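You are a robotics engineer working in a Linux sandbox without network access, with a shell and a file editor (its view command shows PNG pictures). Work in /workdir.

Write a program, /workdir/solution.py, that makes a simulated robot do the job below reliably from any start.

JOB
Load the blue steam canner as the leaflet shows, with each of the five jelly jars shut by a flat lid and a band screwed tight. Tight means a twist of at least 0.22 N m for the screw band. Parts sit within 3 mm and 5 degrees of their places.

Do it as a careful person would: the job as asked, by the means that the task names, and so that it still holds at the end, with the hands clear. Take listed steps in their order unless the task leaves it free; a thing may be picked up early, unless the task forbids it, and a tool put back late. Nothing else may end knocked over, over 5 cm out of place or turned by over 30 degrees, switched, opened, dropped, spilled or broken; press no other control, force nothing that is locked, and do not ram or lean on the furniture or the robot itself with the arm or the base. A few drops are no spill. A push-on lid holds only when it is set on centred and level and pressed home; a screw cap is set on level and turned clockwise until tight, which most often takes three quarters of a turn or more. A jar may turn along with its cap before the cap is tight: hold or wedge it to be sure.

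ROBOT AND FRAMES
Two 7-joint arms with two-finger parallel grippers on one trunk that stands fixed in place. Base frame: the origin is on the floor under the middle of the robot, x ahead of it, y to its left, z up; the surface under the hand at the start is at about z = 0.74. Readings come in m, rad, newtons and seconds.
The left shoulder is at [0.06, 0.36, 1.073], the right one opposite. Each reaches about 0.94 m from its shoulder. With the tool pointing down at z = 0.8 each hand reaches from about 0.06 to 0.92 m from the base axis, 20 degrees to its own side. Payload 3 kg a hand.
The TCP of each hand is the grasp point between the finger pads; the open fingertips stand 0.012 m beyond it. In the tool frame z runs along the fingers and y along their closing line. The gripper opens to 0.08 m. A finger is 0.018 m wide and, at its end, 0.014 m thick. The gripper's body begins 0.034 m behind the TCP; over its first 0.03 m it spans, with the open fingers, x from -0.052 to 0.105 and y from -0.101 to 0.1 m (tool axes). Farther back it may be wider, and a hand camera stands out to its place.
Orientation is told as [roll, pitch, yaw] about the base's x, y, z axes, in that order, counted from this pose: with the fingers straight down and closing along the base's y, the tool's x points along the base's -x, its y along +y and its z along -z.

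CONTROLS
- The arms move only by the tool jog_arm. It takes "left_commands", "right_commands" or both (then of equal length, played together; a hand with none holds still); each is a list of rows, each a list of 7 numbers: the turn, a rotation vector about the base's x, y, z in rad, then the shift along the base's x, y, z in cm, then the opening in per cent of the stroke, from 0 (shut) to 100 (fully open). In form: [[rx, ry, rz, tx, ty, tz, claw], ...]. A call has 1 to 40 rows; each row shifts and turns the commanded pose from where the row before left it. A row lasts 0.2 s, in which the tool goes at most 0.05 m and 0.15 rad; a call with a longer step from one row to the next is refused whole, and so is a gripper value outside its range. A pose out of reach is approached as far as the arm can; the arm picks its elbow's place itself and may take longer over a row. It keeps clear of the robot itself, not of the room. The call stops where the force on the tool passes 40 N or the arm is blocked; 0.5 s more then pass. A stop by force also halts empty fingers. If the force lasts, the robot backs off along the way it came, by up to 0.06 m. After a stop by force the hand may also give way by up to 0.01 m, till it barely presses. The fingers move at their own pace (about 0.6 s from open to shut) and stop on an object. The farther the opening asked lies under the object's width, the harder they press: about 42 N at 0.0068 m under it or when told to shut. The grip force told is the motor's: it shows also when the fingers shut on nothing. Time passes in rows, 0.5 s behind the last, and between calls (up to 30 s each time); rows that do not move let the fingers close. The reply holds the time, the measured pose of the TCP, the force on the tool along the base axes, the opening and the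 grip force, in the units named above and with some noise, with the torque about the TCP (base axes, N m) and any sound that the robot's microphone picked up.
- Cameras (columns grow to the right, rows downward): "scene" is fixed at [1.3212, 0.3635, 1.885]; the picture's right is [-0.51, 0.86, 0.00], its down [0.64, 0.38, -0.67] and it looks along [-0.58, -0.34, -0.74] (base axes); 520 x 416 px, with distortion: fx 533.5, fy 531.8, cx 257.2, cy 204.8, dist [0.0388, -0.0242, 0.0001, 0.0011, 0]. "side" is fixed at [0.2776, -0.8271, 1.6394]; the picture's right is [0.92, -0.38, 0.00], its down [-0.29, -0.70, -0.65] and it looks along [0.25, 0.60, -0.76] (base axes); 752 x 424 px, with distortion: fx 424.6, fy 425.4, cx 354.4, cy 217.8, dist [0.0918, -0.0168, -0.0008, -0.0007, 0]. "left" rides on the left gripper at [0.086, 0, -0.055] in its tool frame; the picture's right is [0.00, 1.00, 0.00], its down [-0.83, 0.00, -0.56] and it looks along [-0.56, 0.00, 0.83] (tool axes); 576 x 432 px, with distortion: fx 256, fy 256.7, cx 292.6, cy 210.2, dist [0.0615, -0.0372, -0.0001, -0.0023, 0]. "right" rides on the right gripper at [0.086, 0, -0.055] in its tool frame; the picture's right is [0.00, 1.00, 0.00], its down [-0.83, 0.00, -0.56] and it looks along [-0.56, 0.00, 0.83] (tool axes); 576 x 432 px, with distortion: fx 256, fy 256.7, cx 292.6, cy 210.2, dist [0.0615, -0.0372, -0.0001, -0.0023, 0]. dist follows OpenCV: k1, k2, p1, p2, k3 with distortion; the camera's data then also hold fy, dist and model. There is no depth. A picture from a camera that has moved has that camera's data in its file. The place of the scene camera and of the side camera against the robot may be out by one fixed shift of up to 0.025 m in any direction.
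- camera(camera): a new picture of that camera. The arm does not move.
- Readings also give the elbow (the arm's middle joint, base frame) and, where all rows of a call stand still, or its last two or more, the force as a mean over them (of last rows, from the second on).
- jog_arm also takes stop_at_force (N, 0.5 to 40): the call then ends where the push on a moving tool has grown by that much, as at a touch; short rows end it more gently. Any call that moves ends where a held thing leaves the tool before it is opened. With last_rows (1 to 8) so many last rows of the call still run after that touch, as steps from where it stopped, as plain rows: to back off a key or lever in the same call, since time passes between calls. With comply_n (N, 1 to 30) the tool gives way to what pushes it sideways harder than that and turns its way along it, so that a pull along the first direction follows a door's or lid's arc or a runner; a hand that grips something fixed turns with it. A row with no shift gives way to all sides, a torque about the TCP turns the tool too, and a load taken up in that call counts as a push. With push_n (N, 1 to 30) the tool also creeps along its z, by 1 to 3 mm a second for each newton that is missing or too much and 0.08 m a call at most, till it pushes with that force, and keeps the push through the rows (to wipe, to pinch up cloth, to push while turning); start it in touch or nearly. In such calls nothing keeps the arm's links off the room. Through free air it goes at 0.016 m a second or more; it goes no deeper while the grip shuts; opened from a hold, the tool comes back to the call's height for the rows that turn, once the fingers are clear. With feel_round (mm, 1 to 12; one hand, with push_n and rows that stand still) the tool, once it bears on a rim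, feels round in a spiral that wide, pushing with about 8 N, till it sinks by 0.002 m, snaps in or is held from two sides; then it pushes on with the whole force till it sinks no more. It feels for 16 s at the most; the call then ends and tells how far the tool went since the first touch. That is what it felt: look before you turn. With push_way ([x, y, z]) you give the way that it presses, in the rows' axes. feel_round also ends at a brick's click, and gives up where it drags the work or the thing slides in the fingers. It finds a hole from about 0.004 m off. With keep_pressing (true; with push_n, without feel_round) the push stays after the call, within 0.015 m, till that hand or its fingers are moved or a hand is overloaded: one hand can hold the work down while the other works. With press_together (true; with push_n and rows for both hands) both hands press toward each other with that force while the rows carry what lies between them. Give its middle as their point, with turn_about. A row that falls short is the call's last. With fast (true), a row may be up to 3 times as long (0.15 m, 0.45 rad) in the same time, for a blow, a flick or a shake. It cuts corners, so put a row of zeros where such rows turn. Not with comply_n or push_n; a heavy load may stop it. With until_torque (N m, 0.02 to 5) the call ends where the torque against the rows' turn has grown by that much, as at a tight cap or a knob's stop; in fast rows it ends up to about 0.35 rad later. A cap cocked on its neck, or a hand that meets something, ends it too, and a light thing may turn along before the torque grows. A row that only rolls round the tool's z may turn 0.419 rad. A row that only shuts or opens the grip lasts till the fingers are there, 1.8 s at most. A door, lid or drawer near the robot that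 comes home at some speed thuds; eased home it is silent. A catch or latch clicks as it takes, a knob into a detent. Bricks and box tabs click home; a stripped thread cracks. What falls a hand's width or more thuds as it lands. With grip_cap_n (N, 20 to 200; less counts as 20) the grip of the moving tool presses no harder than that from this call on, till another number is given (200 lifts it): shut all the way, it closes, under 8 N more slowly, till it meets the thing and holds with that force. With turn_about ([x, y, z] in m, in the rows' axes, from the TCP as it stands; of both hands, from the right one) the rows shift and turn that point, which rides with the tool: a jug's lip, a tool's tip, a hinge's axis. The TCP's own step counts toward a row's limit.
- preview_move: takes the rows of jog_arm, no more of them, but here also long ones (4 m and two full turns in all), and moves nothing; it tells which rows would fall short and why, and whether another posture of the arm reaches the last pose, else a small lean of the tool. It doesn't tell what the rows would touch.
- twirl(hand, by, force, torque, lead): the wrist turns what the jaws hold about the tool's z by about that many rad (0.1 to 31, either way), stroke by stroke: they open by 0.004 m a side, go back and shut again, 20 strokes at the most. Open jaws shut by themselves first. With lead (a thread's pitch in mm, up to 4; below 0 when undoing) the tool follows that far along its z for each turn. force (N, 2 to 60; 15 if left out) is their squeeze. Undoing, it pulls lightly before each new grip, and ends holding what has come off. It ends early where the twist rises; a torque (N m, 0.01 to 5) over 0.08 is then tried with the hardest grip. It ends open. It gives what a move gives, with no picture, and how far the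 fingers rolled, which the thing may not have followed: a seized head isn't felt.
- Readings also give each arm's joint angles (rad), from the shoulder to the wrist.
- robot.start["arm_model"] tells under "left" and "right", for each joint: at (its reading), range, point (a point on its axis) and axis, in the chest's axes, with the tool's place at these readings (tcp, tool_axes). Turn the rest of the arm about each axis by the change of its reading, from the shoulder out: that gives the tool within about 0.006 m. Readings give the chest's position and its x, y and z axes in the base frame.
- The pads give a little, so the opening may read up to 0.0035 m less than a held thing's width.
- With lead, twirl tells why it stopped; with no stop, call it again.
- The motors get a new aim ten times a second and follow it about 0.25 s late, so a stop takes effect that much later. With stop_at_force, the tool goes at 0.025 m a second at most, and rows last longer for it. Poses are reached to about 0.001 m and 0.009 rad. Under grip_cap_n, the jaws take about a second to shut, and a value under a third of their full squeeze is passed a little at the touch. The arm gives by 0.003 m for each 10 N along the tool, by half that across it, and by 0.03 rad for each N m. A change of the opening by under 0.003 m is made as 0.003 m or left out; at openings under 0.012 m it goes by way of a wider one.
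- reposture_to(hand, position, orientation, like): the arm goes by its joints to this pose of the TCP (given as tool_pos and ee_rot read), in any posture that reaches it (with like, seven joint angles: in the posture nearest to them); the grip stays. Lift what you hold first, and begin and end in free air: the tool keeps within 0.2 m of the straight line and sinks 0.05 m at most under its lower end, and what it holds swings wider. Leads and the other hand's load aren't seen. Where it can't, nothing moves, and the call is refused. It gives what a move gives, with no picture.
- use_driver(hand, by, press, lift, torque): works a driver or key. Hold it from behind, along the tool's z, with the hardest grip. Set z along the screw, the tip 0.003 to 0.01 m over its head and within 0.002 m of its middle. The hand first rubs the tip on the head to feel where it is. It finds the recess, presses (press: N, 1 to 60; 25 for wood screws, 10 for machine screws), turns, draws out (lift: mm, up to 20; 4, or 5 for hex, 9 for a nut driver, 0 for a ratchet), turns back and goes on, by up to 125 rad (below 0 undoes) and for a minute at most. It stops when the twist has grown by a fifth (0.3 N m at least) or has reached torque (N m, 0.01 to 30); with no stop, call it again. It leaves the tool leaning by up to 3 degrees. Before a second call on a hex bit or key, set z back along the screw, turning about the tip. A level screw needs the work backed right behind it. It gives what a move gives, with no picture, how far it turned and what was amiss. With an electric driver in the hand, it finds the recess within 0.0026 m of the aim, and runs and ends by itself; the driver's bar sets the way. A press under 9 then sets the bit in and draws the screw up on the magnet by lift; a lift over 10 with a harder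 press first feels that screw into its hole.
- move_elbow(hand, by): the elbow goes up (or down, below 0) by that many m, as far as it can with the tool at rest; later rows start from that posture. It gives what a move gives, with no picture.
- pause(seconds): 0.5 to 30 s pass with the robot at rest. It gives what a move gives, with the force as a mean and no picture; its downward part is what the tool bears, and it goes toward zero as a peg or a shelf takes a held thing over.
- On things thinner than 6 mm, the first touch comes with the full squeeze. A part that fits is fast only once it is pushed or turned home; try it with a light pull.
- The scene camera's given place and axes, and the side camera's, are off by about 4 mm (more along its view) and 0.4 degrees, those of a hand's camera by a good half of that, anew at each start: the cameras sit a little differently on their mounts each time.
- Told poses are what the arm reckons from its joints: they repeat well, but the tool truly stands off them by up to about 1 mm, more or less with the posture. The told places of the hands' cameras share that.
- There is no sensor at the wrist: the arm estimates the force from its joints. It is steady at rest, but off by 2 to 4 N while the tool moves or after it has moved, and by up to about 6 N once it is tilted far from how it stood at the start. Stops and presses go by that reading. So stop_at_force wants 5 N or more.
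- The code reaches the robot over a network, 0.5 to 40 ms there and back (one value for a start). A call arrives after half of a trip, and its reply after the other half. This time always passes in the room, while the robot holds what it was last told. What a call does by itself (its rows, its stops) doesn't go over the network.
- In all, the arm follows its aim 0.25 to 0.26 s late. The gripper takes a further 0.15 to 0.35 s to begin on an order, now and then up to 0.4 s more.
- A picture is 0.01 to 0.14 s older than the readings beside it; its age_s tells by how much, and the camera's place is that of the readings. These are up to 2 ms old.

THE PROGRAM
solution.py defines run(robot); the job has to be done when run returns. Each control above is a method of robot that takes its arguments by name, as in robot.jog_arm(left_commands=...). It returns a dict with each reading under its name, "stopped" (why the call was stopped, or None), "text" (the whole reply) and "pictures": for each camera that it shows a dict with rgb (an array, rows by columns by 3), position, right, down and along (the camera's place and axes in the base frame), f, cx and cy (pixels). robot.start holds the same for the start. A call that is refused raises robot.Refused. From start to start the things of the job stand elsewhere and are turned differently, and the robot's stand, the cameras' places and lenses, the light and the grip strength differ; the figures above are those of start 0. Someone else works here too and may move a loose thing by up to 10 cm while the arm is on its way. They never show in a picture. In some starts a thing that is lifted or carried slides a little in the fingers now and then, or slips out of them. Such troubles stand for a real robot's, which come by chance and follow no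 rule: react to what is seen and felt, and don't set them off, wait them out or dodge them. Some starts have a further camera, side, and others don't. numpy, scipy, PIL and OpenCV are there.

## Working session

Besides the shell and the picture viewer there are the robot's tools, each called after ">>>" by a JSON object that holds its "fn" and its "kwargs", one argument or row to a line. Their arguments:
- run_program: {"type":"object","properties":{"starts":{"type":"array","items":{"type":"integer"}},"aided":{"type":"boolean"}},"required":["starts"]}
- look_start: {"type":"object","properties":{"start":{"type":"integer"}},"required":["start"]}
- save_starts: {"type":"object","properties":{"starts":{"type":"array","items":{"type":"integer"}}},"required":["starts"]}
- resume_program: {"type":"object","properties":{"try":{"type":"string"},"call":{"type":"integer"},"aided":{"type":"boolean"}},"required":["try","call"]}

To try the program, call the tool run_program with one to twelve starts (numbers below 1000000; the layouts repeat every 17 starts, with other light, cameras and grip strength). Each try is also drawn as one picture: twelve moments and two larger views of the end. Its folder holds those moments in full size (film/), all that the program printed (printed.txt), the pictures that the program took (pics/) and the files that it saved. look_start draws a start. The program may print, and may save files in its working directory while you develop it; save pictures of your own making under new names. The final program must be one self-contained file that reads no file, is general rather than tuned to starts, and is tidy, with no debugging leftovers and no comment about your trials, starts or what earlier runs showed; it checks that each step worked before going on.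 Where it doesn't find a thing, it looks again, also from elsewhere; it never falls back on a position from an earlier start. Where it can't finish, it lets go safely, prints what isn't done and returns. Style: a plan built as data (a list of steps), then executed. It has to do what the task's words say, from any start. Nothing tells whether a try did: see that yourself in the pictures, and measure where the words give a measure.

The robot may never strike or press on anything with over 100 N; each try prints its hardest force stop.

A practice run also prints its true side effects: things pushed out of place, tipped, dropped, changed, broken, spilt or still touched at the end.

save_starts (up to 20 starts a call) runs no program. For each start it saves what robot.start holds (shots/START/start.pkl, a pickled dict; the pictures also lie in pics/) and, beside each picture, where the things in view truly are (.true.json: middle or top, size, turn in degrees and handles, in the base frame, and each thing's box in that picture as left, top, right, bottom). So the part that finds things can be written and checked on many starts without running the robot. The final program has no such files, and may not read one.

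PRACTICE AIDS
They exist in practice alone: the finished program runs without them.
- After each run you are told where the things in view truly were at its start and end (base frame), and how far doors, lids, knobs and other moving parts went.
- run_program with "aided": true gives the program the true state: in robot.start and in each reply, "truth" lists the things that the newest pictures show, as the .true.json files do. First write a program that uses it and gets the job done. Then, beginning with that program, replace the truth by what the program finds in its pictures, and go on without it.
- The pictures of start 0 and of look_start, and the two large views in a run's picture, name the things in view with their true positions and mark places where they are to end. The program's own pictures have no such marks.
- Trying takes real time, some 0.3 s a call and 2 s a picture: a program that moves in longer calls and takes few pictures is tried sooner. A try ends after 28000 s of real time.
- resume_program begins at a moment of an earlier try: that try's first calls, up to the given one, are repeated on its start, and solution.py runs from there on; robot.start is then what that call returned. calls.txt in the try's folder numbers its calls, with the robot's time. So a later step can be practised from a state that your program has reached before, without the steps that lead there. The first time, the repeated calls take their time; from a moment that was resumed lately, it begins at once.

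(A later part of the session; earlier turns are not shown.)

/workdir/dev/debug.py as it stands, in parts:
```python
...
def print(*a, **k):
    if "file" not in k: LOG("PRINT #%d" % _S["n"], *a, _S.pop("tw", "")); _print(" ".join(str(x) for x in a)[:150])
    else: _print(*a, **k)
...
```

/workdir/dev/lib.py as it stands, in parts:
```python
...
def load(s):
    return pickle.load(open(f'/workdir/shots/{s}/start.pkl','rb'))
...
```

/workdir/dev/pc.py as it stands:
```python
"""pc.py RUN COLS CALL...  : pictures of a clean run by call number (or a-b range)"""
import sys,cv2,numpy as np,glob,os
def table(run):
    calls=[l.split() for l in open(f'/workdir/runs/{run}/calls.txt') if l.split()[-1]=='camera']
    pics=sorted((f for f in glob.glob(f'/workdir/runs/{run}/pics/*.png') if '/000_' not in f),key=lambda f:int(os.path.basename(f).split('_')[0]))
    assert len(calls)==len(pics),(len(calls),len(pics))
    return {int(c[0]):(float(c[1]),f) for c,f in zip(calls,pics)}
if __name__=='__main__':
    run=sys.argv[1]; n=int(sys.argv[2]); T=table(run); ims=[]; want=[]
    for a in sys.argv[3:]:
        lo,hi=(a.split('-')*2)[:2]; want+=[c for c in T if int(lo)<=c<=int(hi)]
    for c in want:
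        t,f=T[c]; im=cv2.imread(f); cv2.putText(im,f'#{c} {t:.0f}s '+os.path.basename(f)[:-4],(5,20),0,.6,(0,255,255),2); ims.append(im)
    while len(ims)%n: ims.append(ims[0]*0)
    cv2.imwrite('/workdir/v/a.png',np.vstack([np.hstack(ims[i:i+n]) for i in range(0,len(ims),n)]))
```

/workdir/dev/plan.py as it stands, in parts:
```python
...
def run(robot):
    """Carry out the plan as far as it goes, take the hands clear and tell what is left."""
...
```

View /workdir/v/c.png

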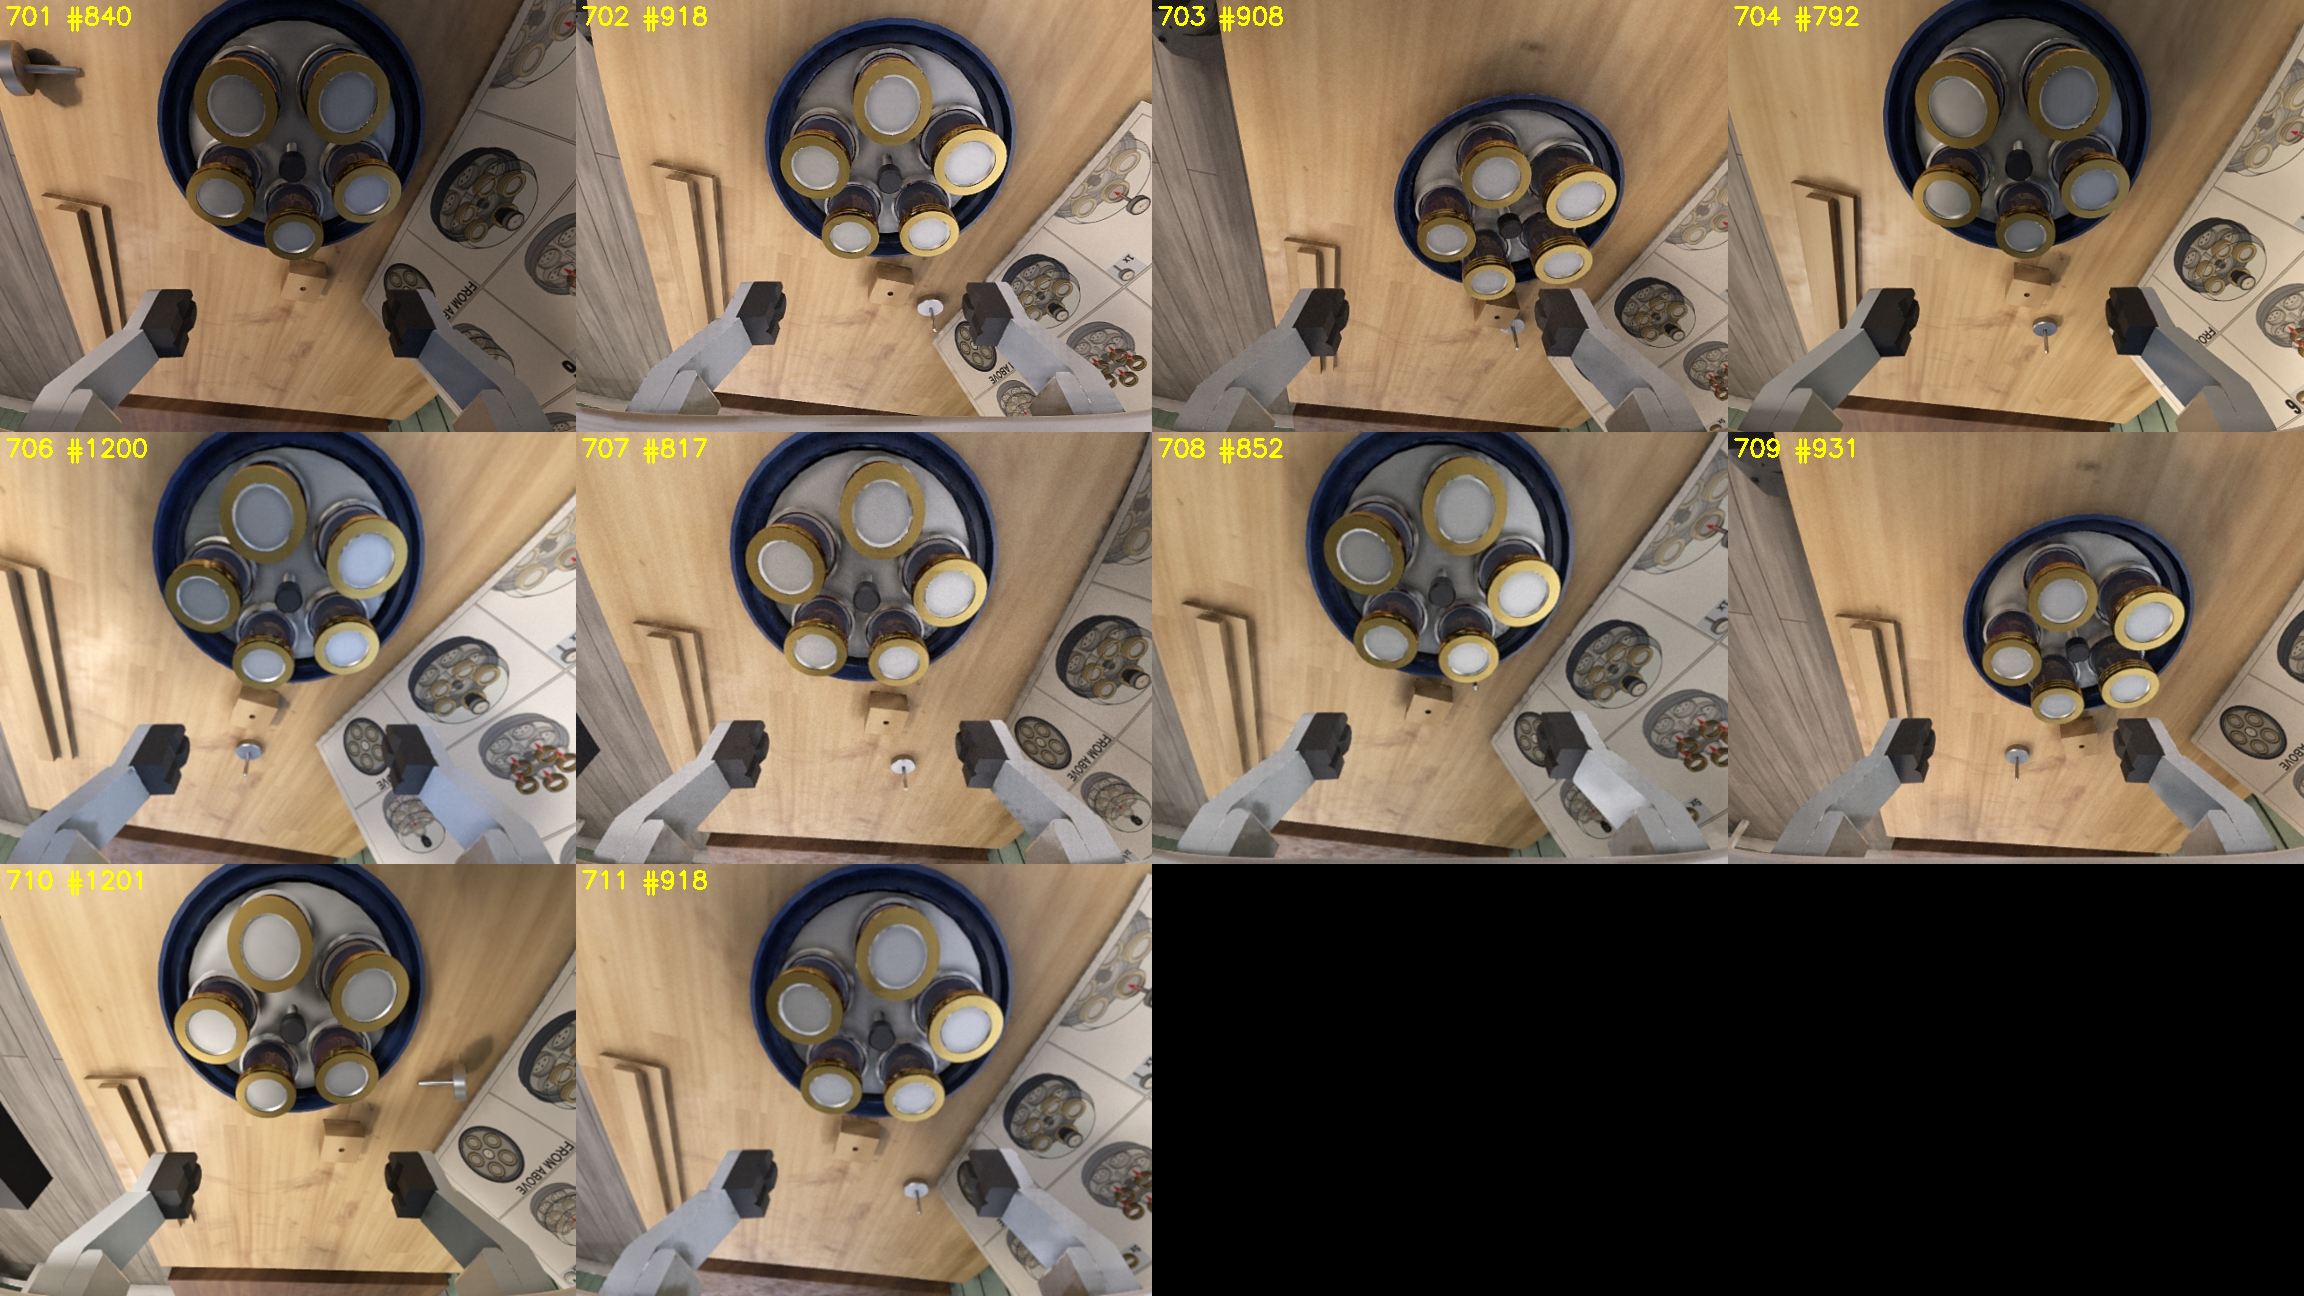

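View /workdir/v/b.png

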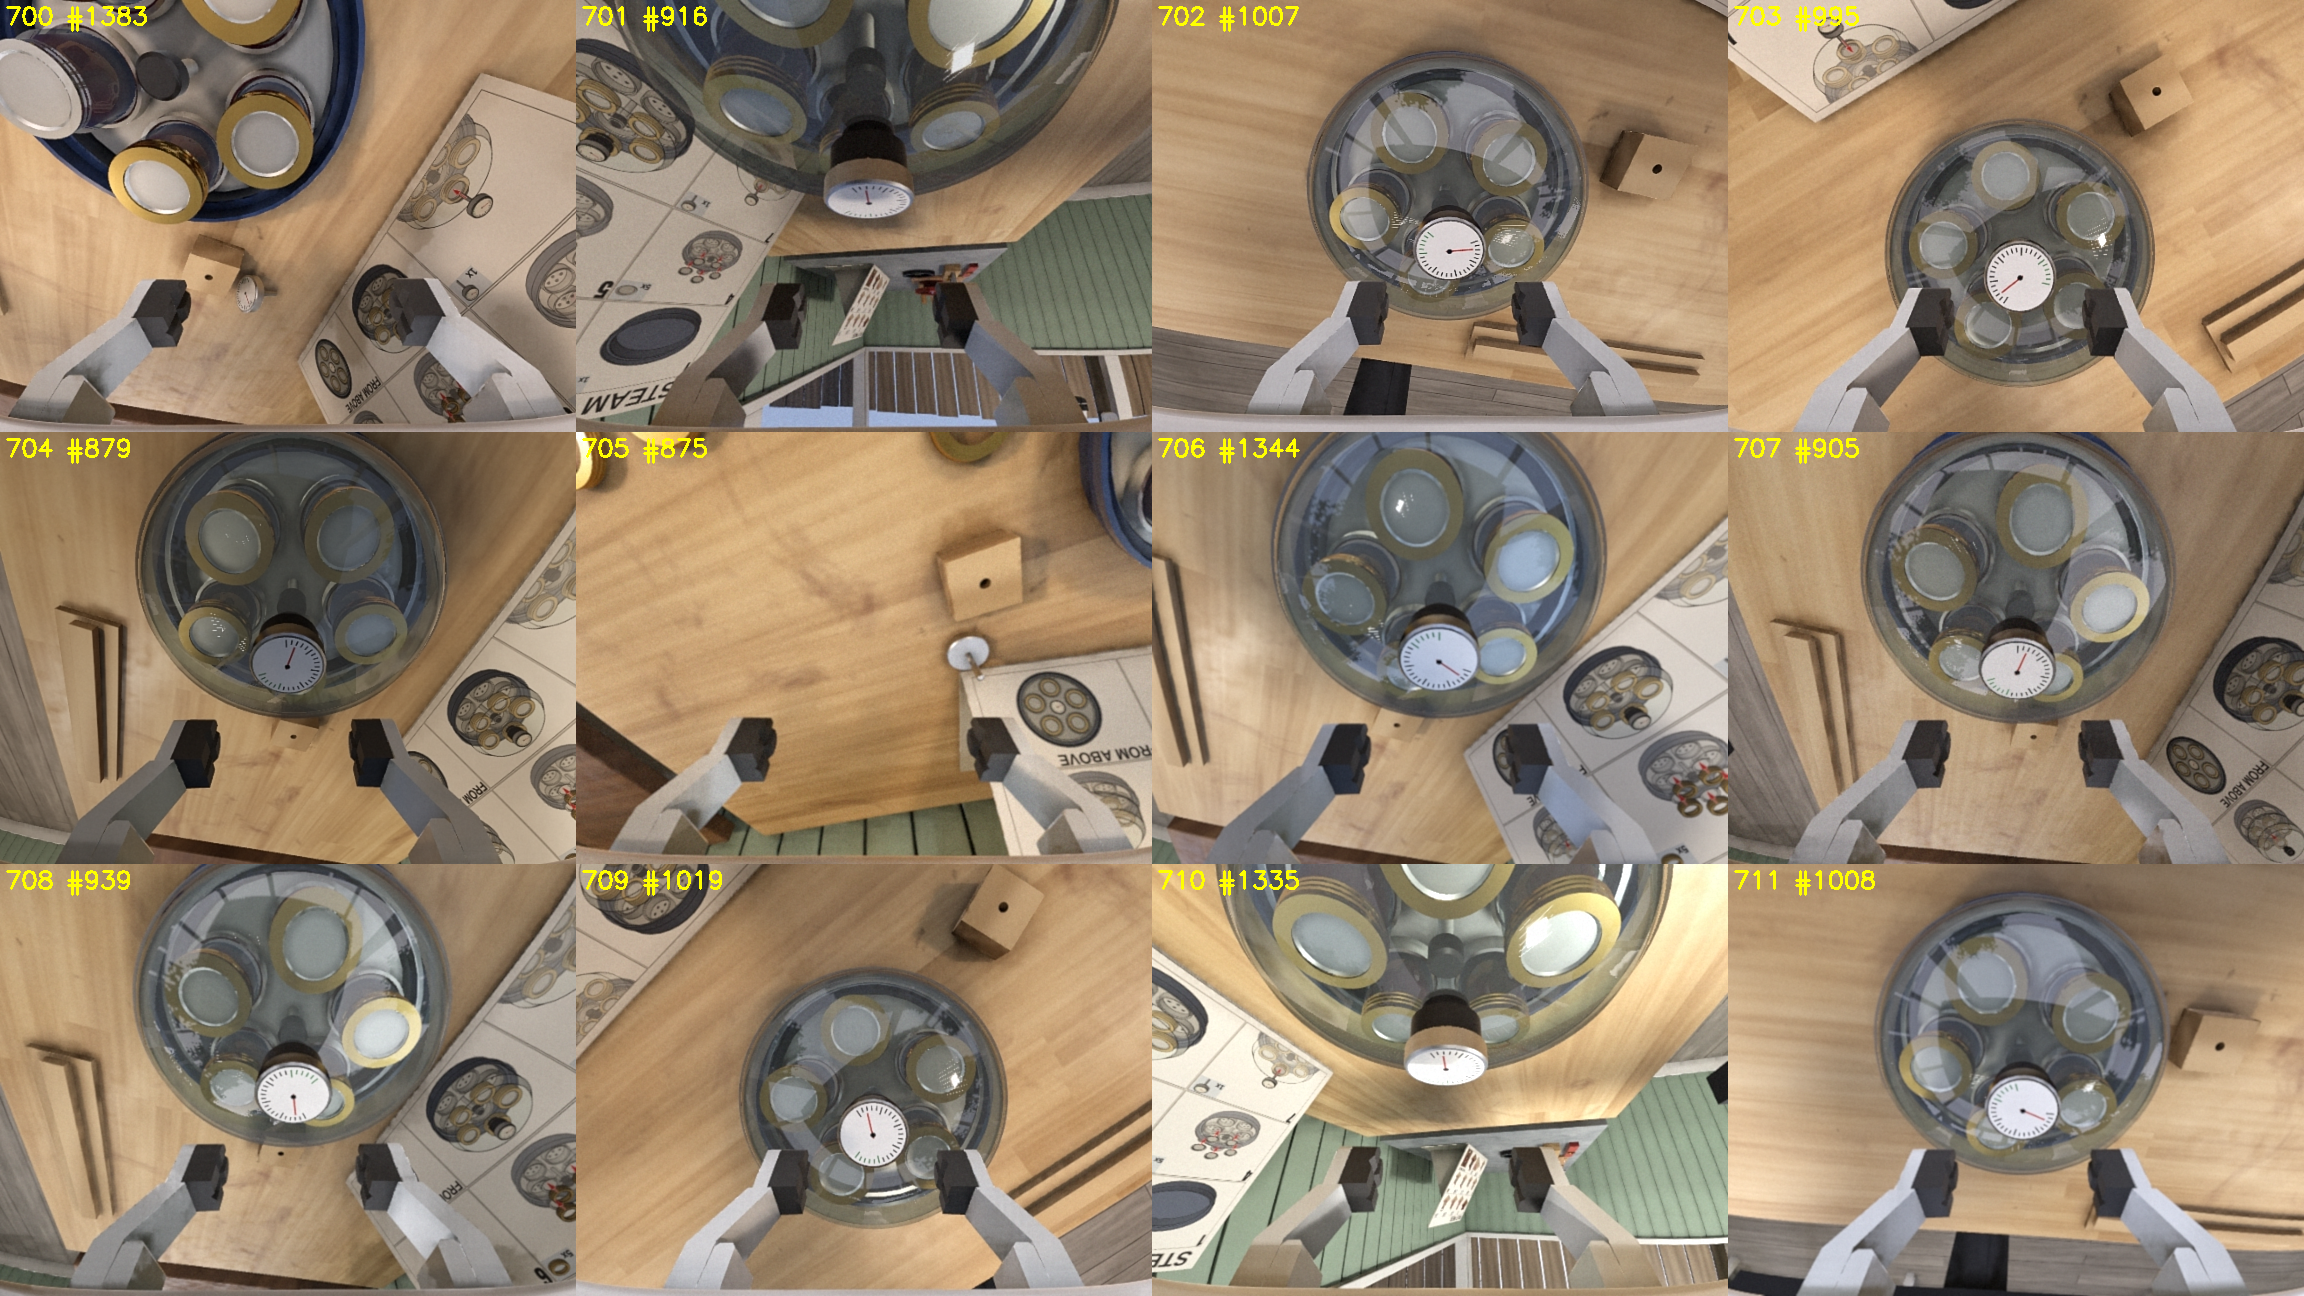

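View /workdir/runs/083_start700/film.png

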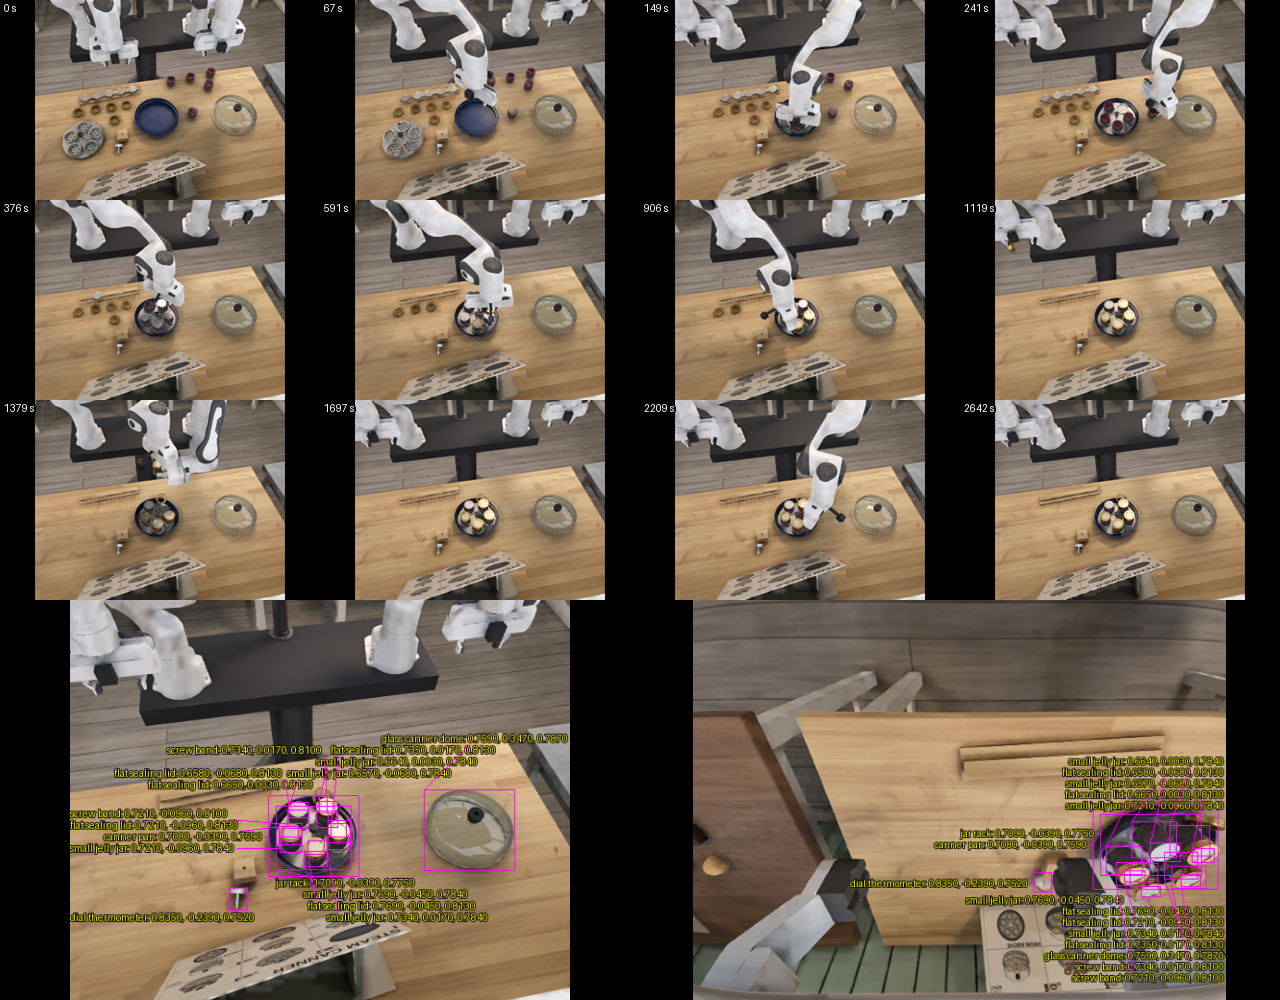

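```bash
cd /workdir/dev; cat > t70.py <<'E'
import pc,cv2,numpy as np,json
def sheet(run,cs,n,name,k=1):
    T=pc.table(run); ims=[]
    for c in cs:
        im=cv2.imread(T[c][1]); cv2.putText(im,f'{run[-3:]} #{c} {T[c][0]:.0f}s',(5,24),0,.7,(0,255,255),2); ims.append(im)
    while len(ims)%n: ims.append(ims[0]*0)
    cv2.imwrite(f'/workdir/v/{name}.png',cv2.resize(np.vstack([np.hstack(ims[i:i+n]) for i in range(0,len(ims),n)]),None,fx=k,fy=k,interpolation=cv2.INTER_AREA))
T=pc.table('083_start705'); cs=[c for c in sorted(T) if 120<c<290]
z={c:json.load(open(T[c][1][:-3]+'json'))['position'][2] for c in cs}
keep=[];hi=0
for c in cs:
    hi=hi+1 if z[c]>1.08 else 0
    if hi==0 or hi%6 in (1,5): keep.append(c)
print(len(cs),keep); sheet('083_start705',keep[:36],6,'a',.62)
T=pc.table('083_start700'); sheet('083_start700',sorted(T)[-10:][::2]+[sorted(T)[-16]],3,'b')
E
python3 t70.py
```

```text
51 [132, 142, 146, 148, 150, 151, 153, 155, 168, 178, 182, 184, 186, 187, 189, 191, 193, 195, 197, 199, 201, 216, 226, 230, 232, 234, 235, 237, 239, 241, 243, 245, 247, 261, 262, 264, 283]
```

View /workdir/v/a.png

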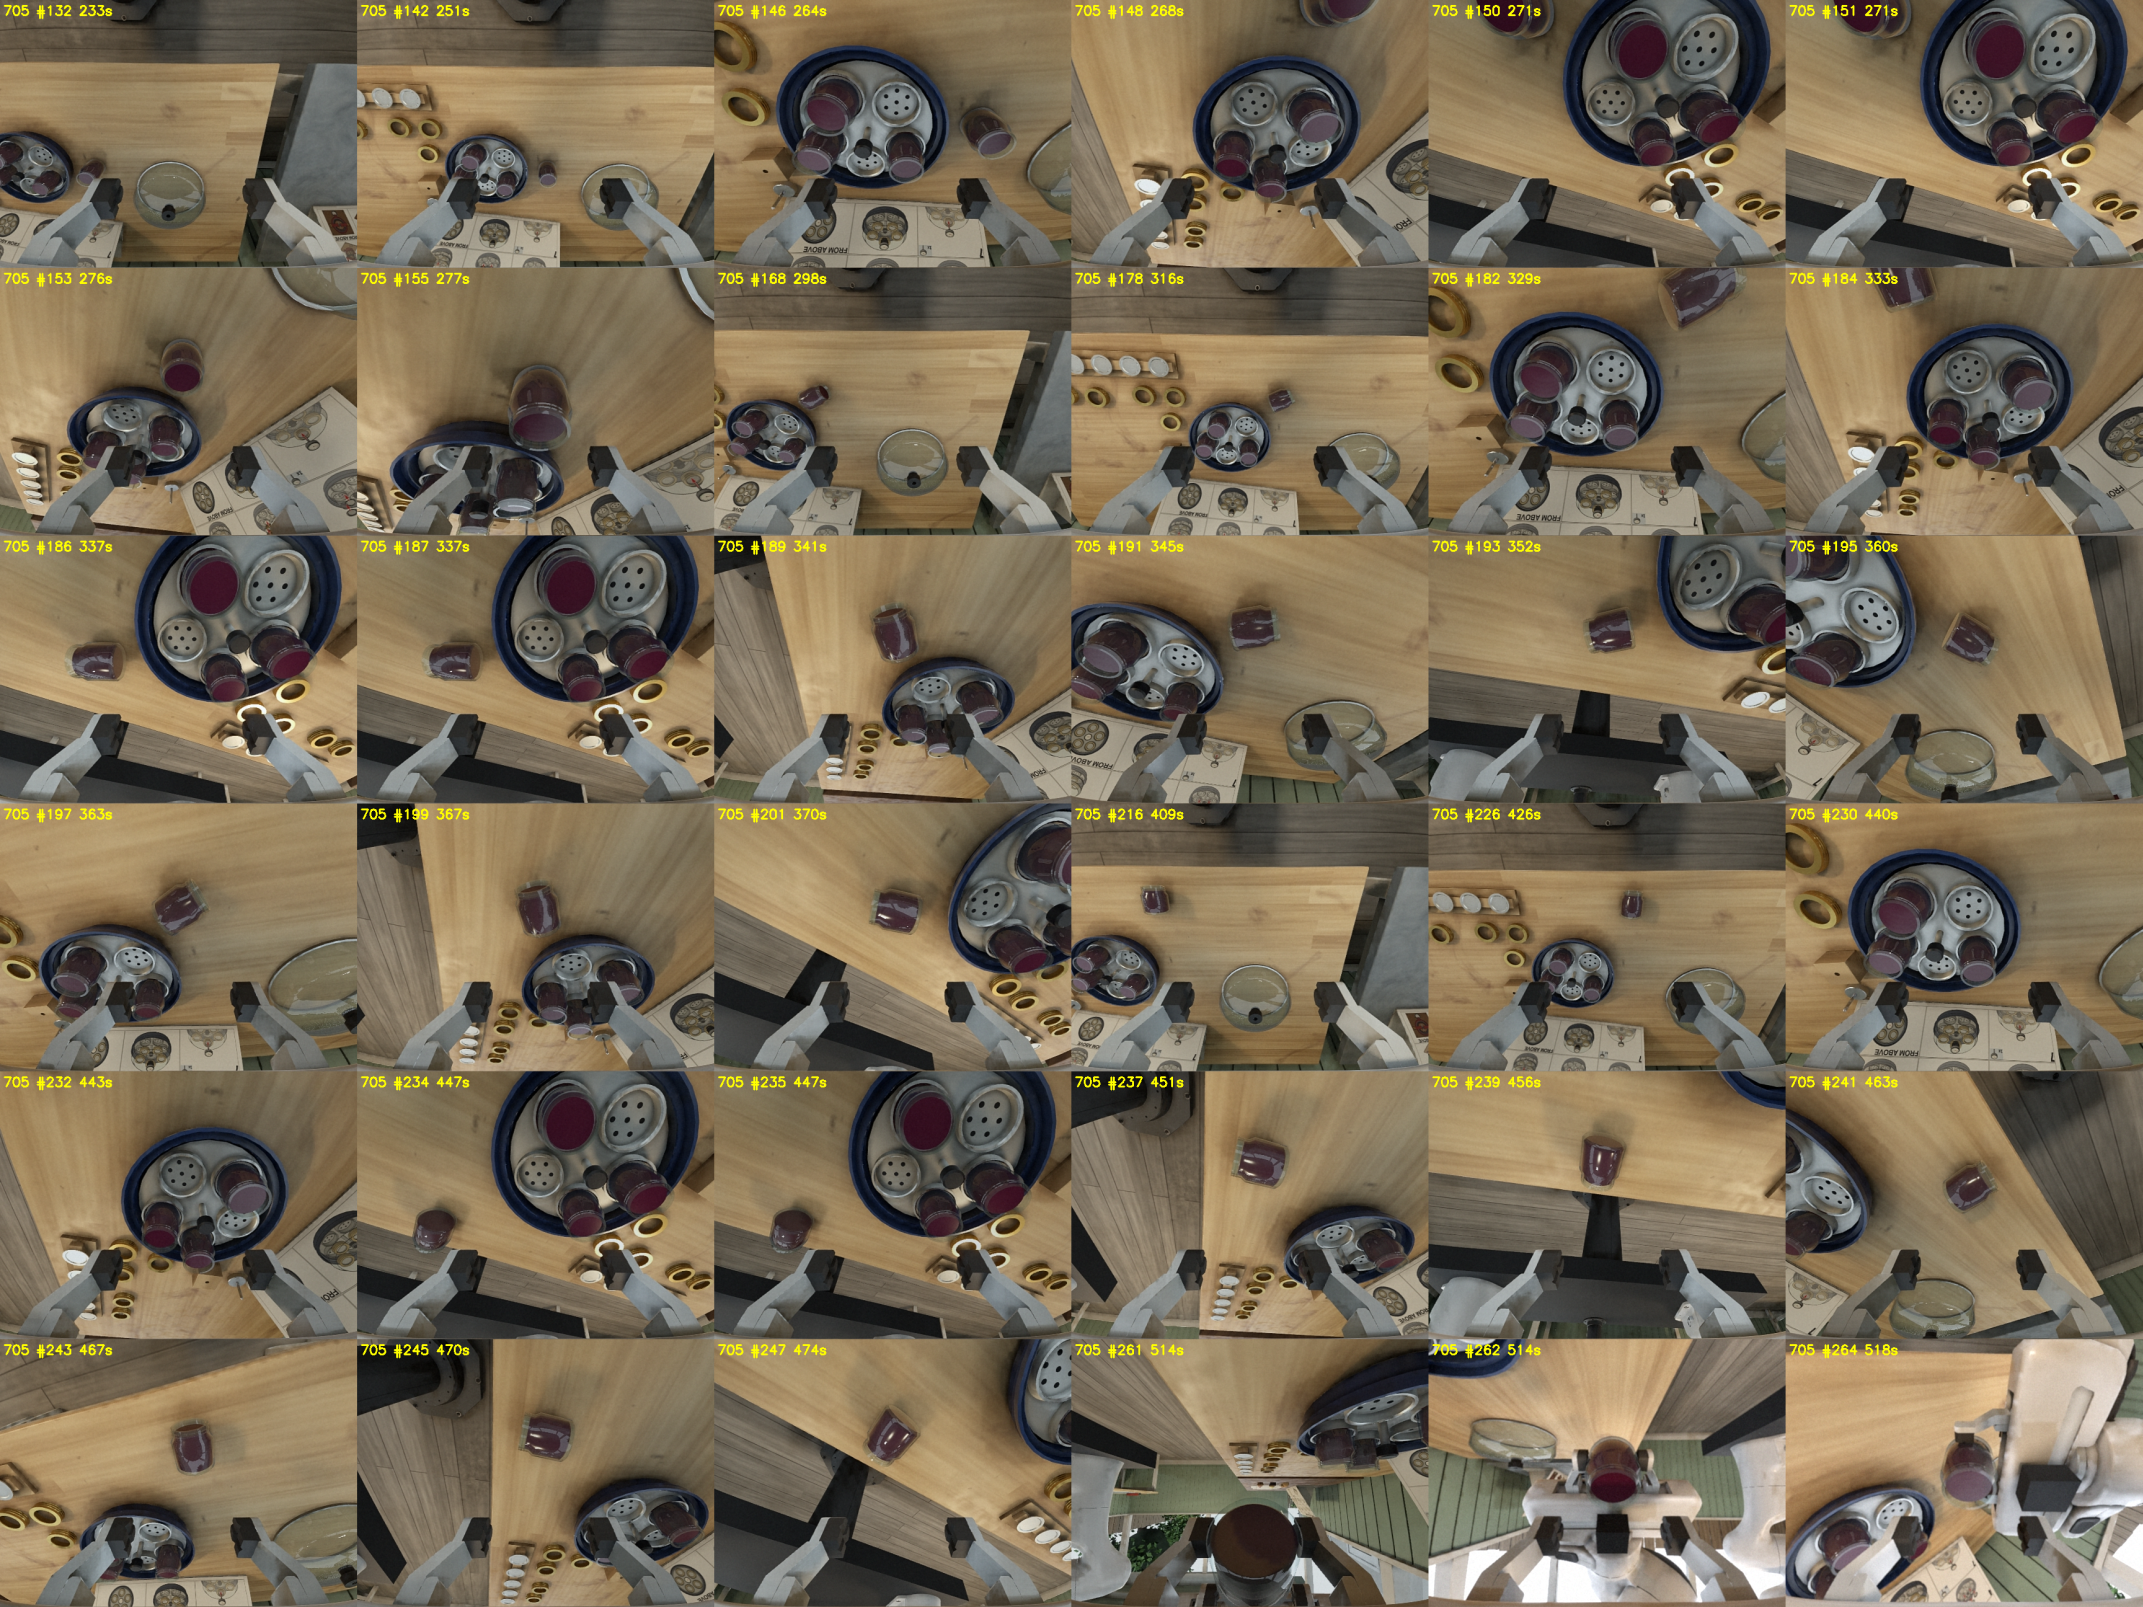

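View /workdir/v/b.png

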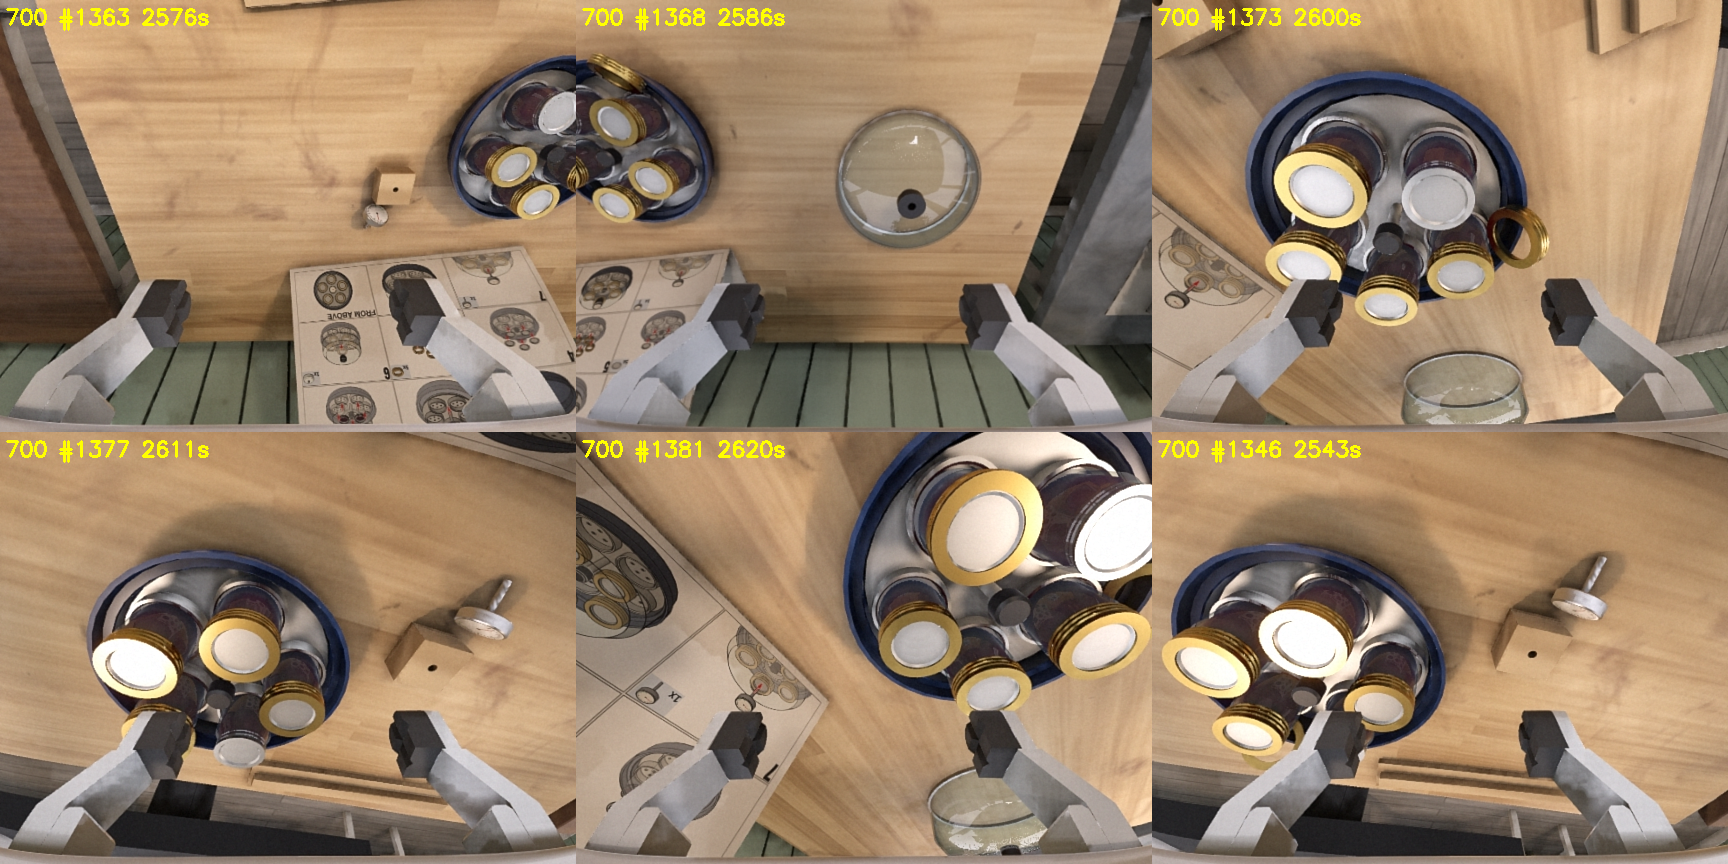

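```bash
cd /workdir; cmp solution.py runs/083_start711/solution.py && echo identical; grep -nE "open\(|pickle|truth|LOG|imwrite|[Tt]rial|start [0-9]|run [0-9]|TODO|debug" solution.py; grep -n "print(" solution.py; grep -L "doesn't get tight" runs/083_start7*/printed.txt | wc -l
```

```text
identical
1594:            print(f"{step.name}: {trouble}")
1606:        print(f"taking the hands clear: {trouble}")
1608:    print(f"Not done: {', '.join(left)}." if left else "The canner is loaded.")
12
```

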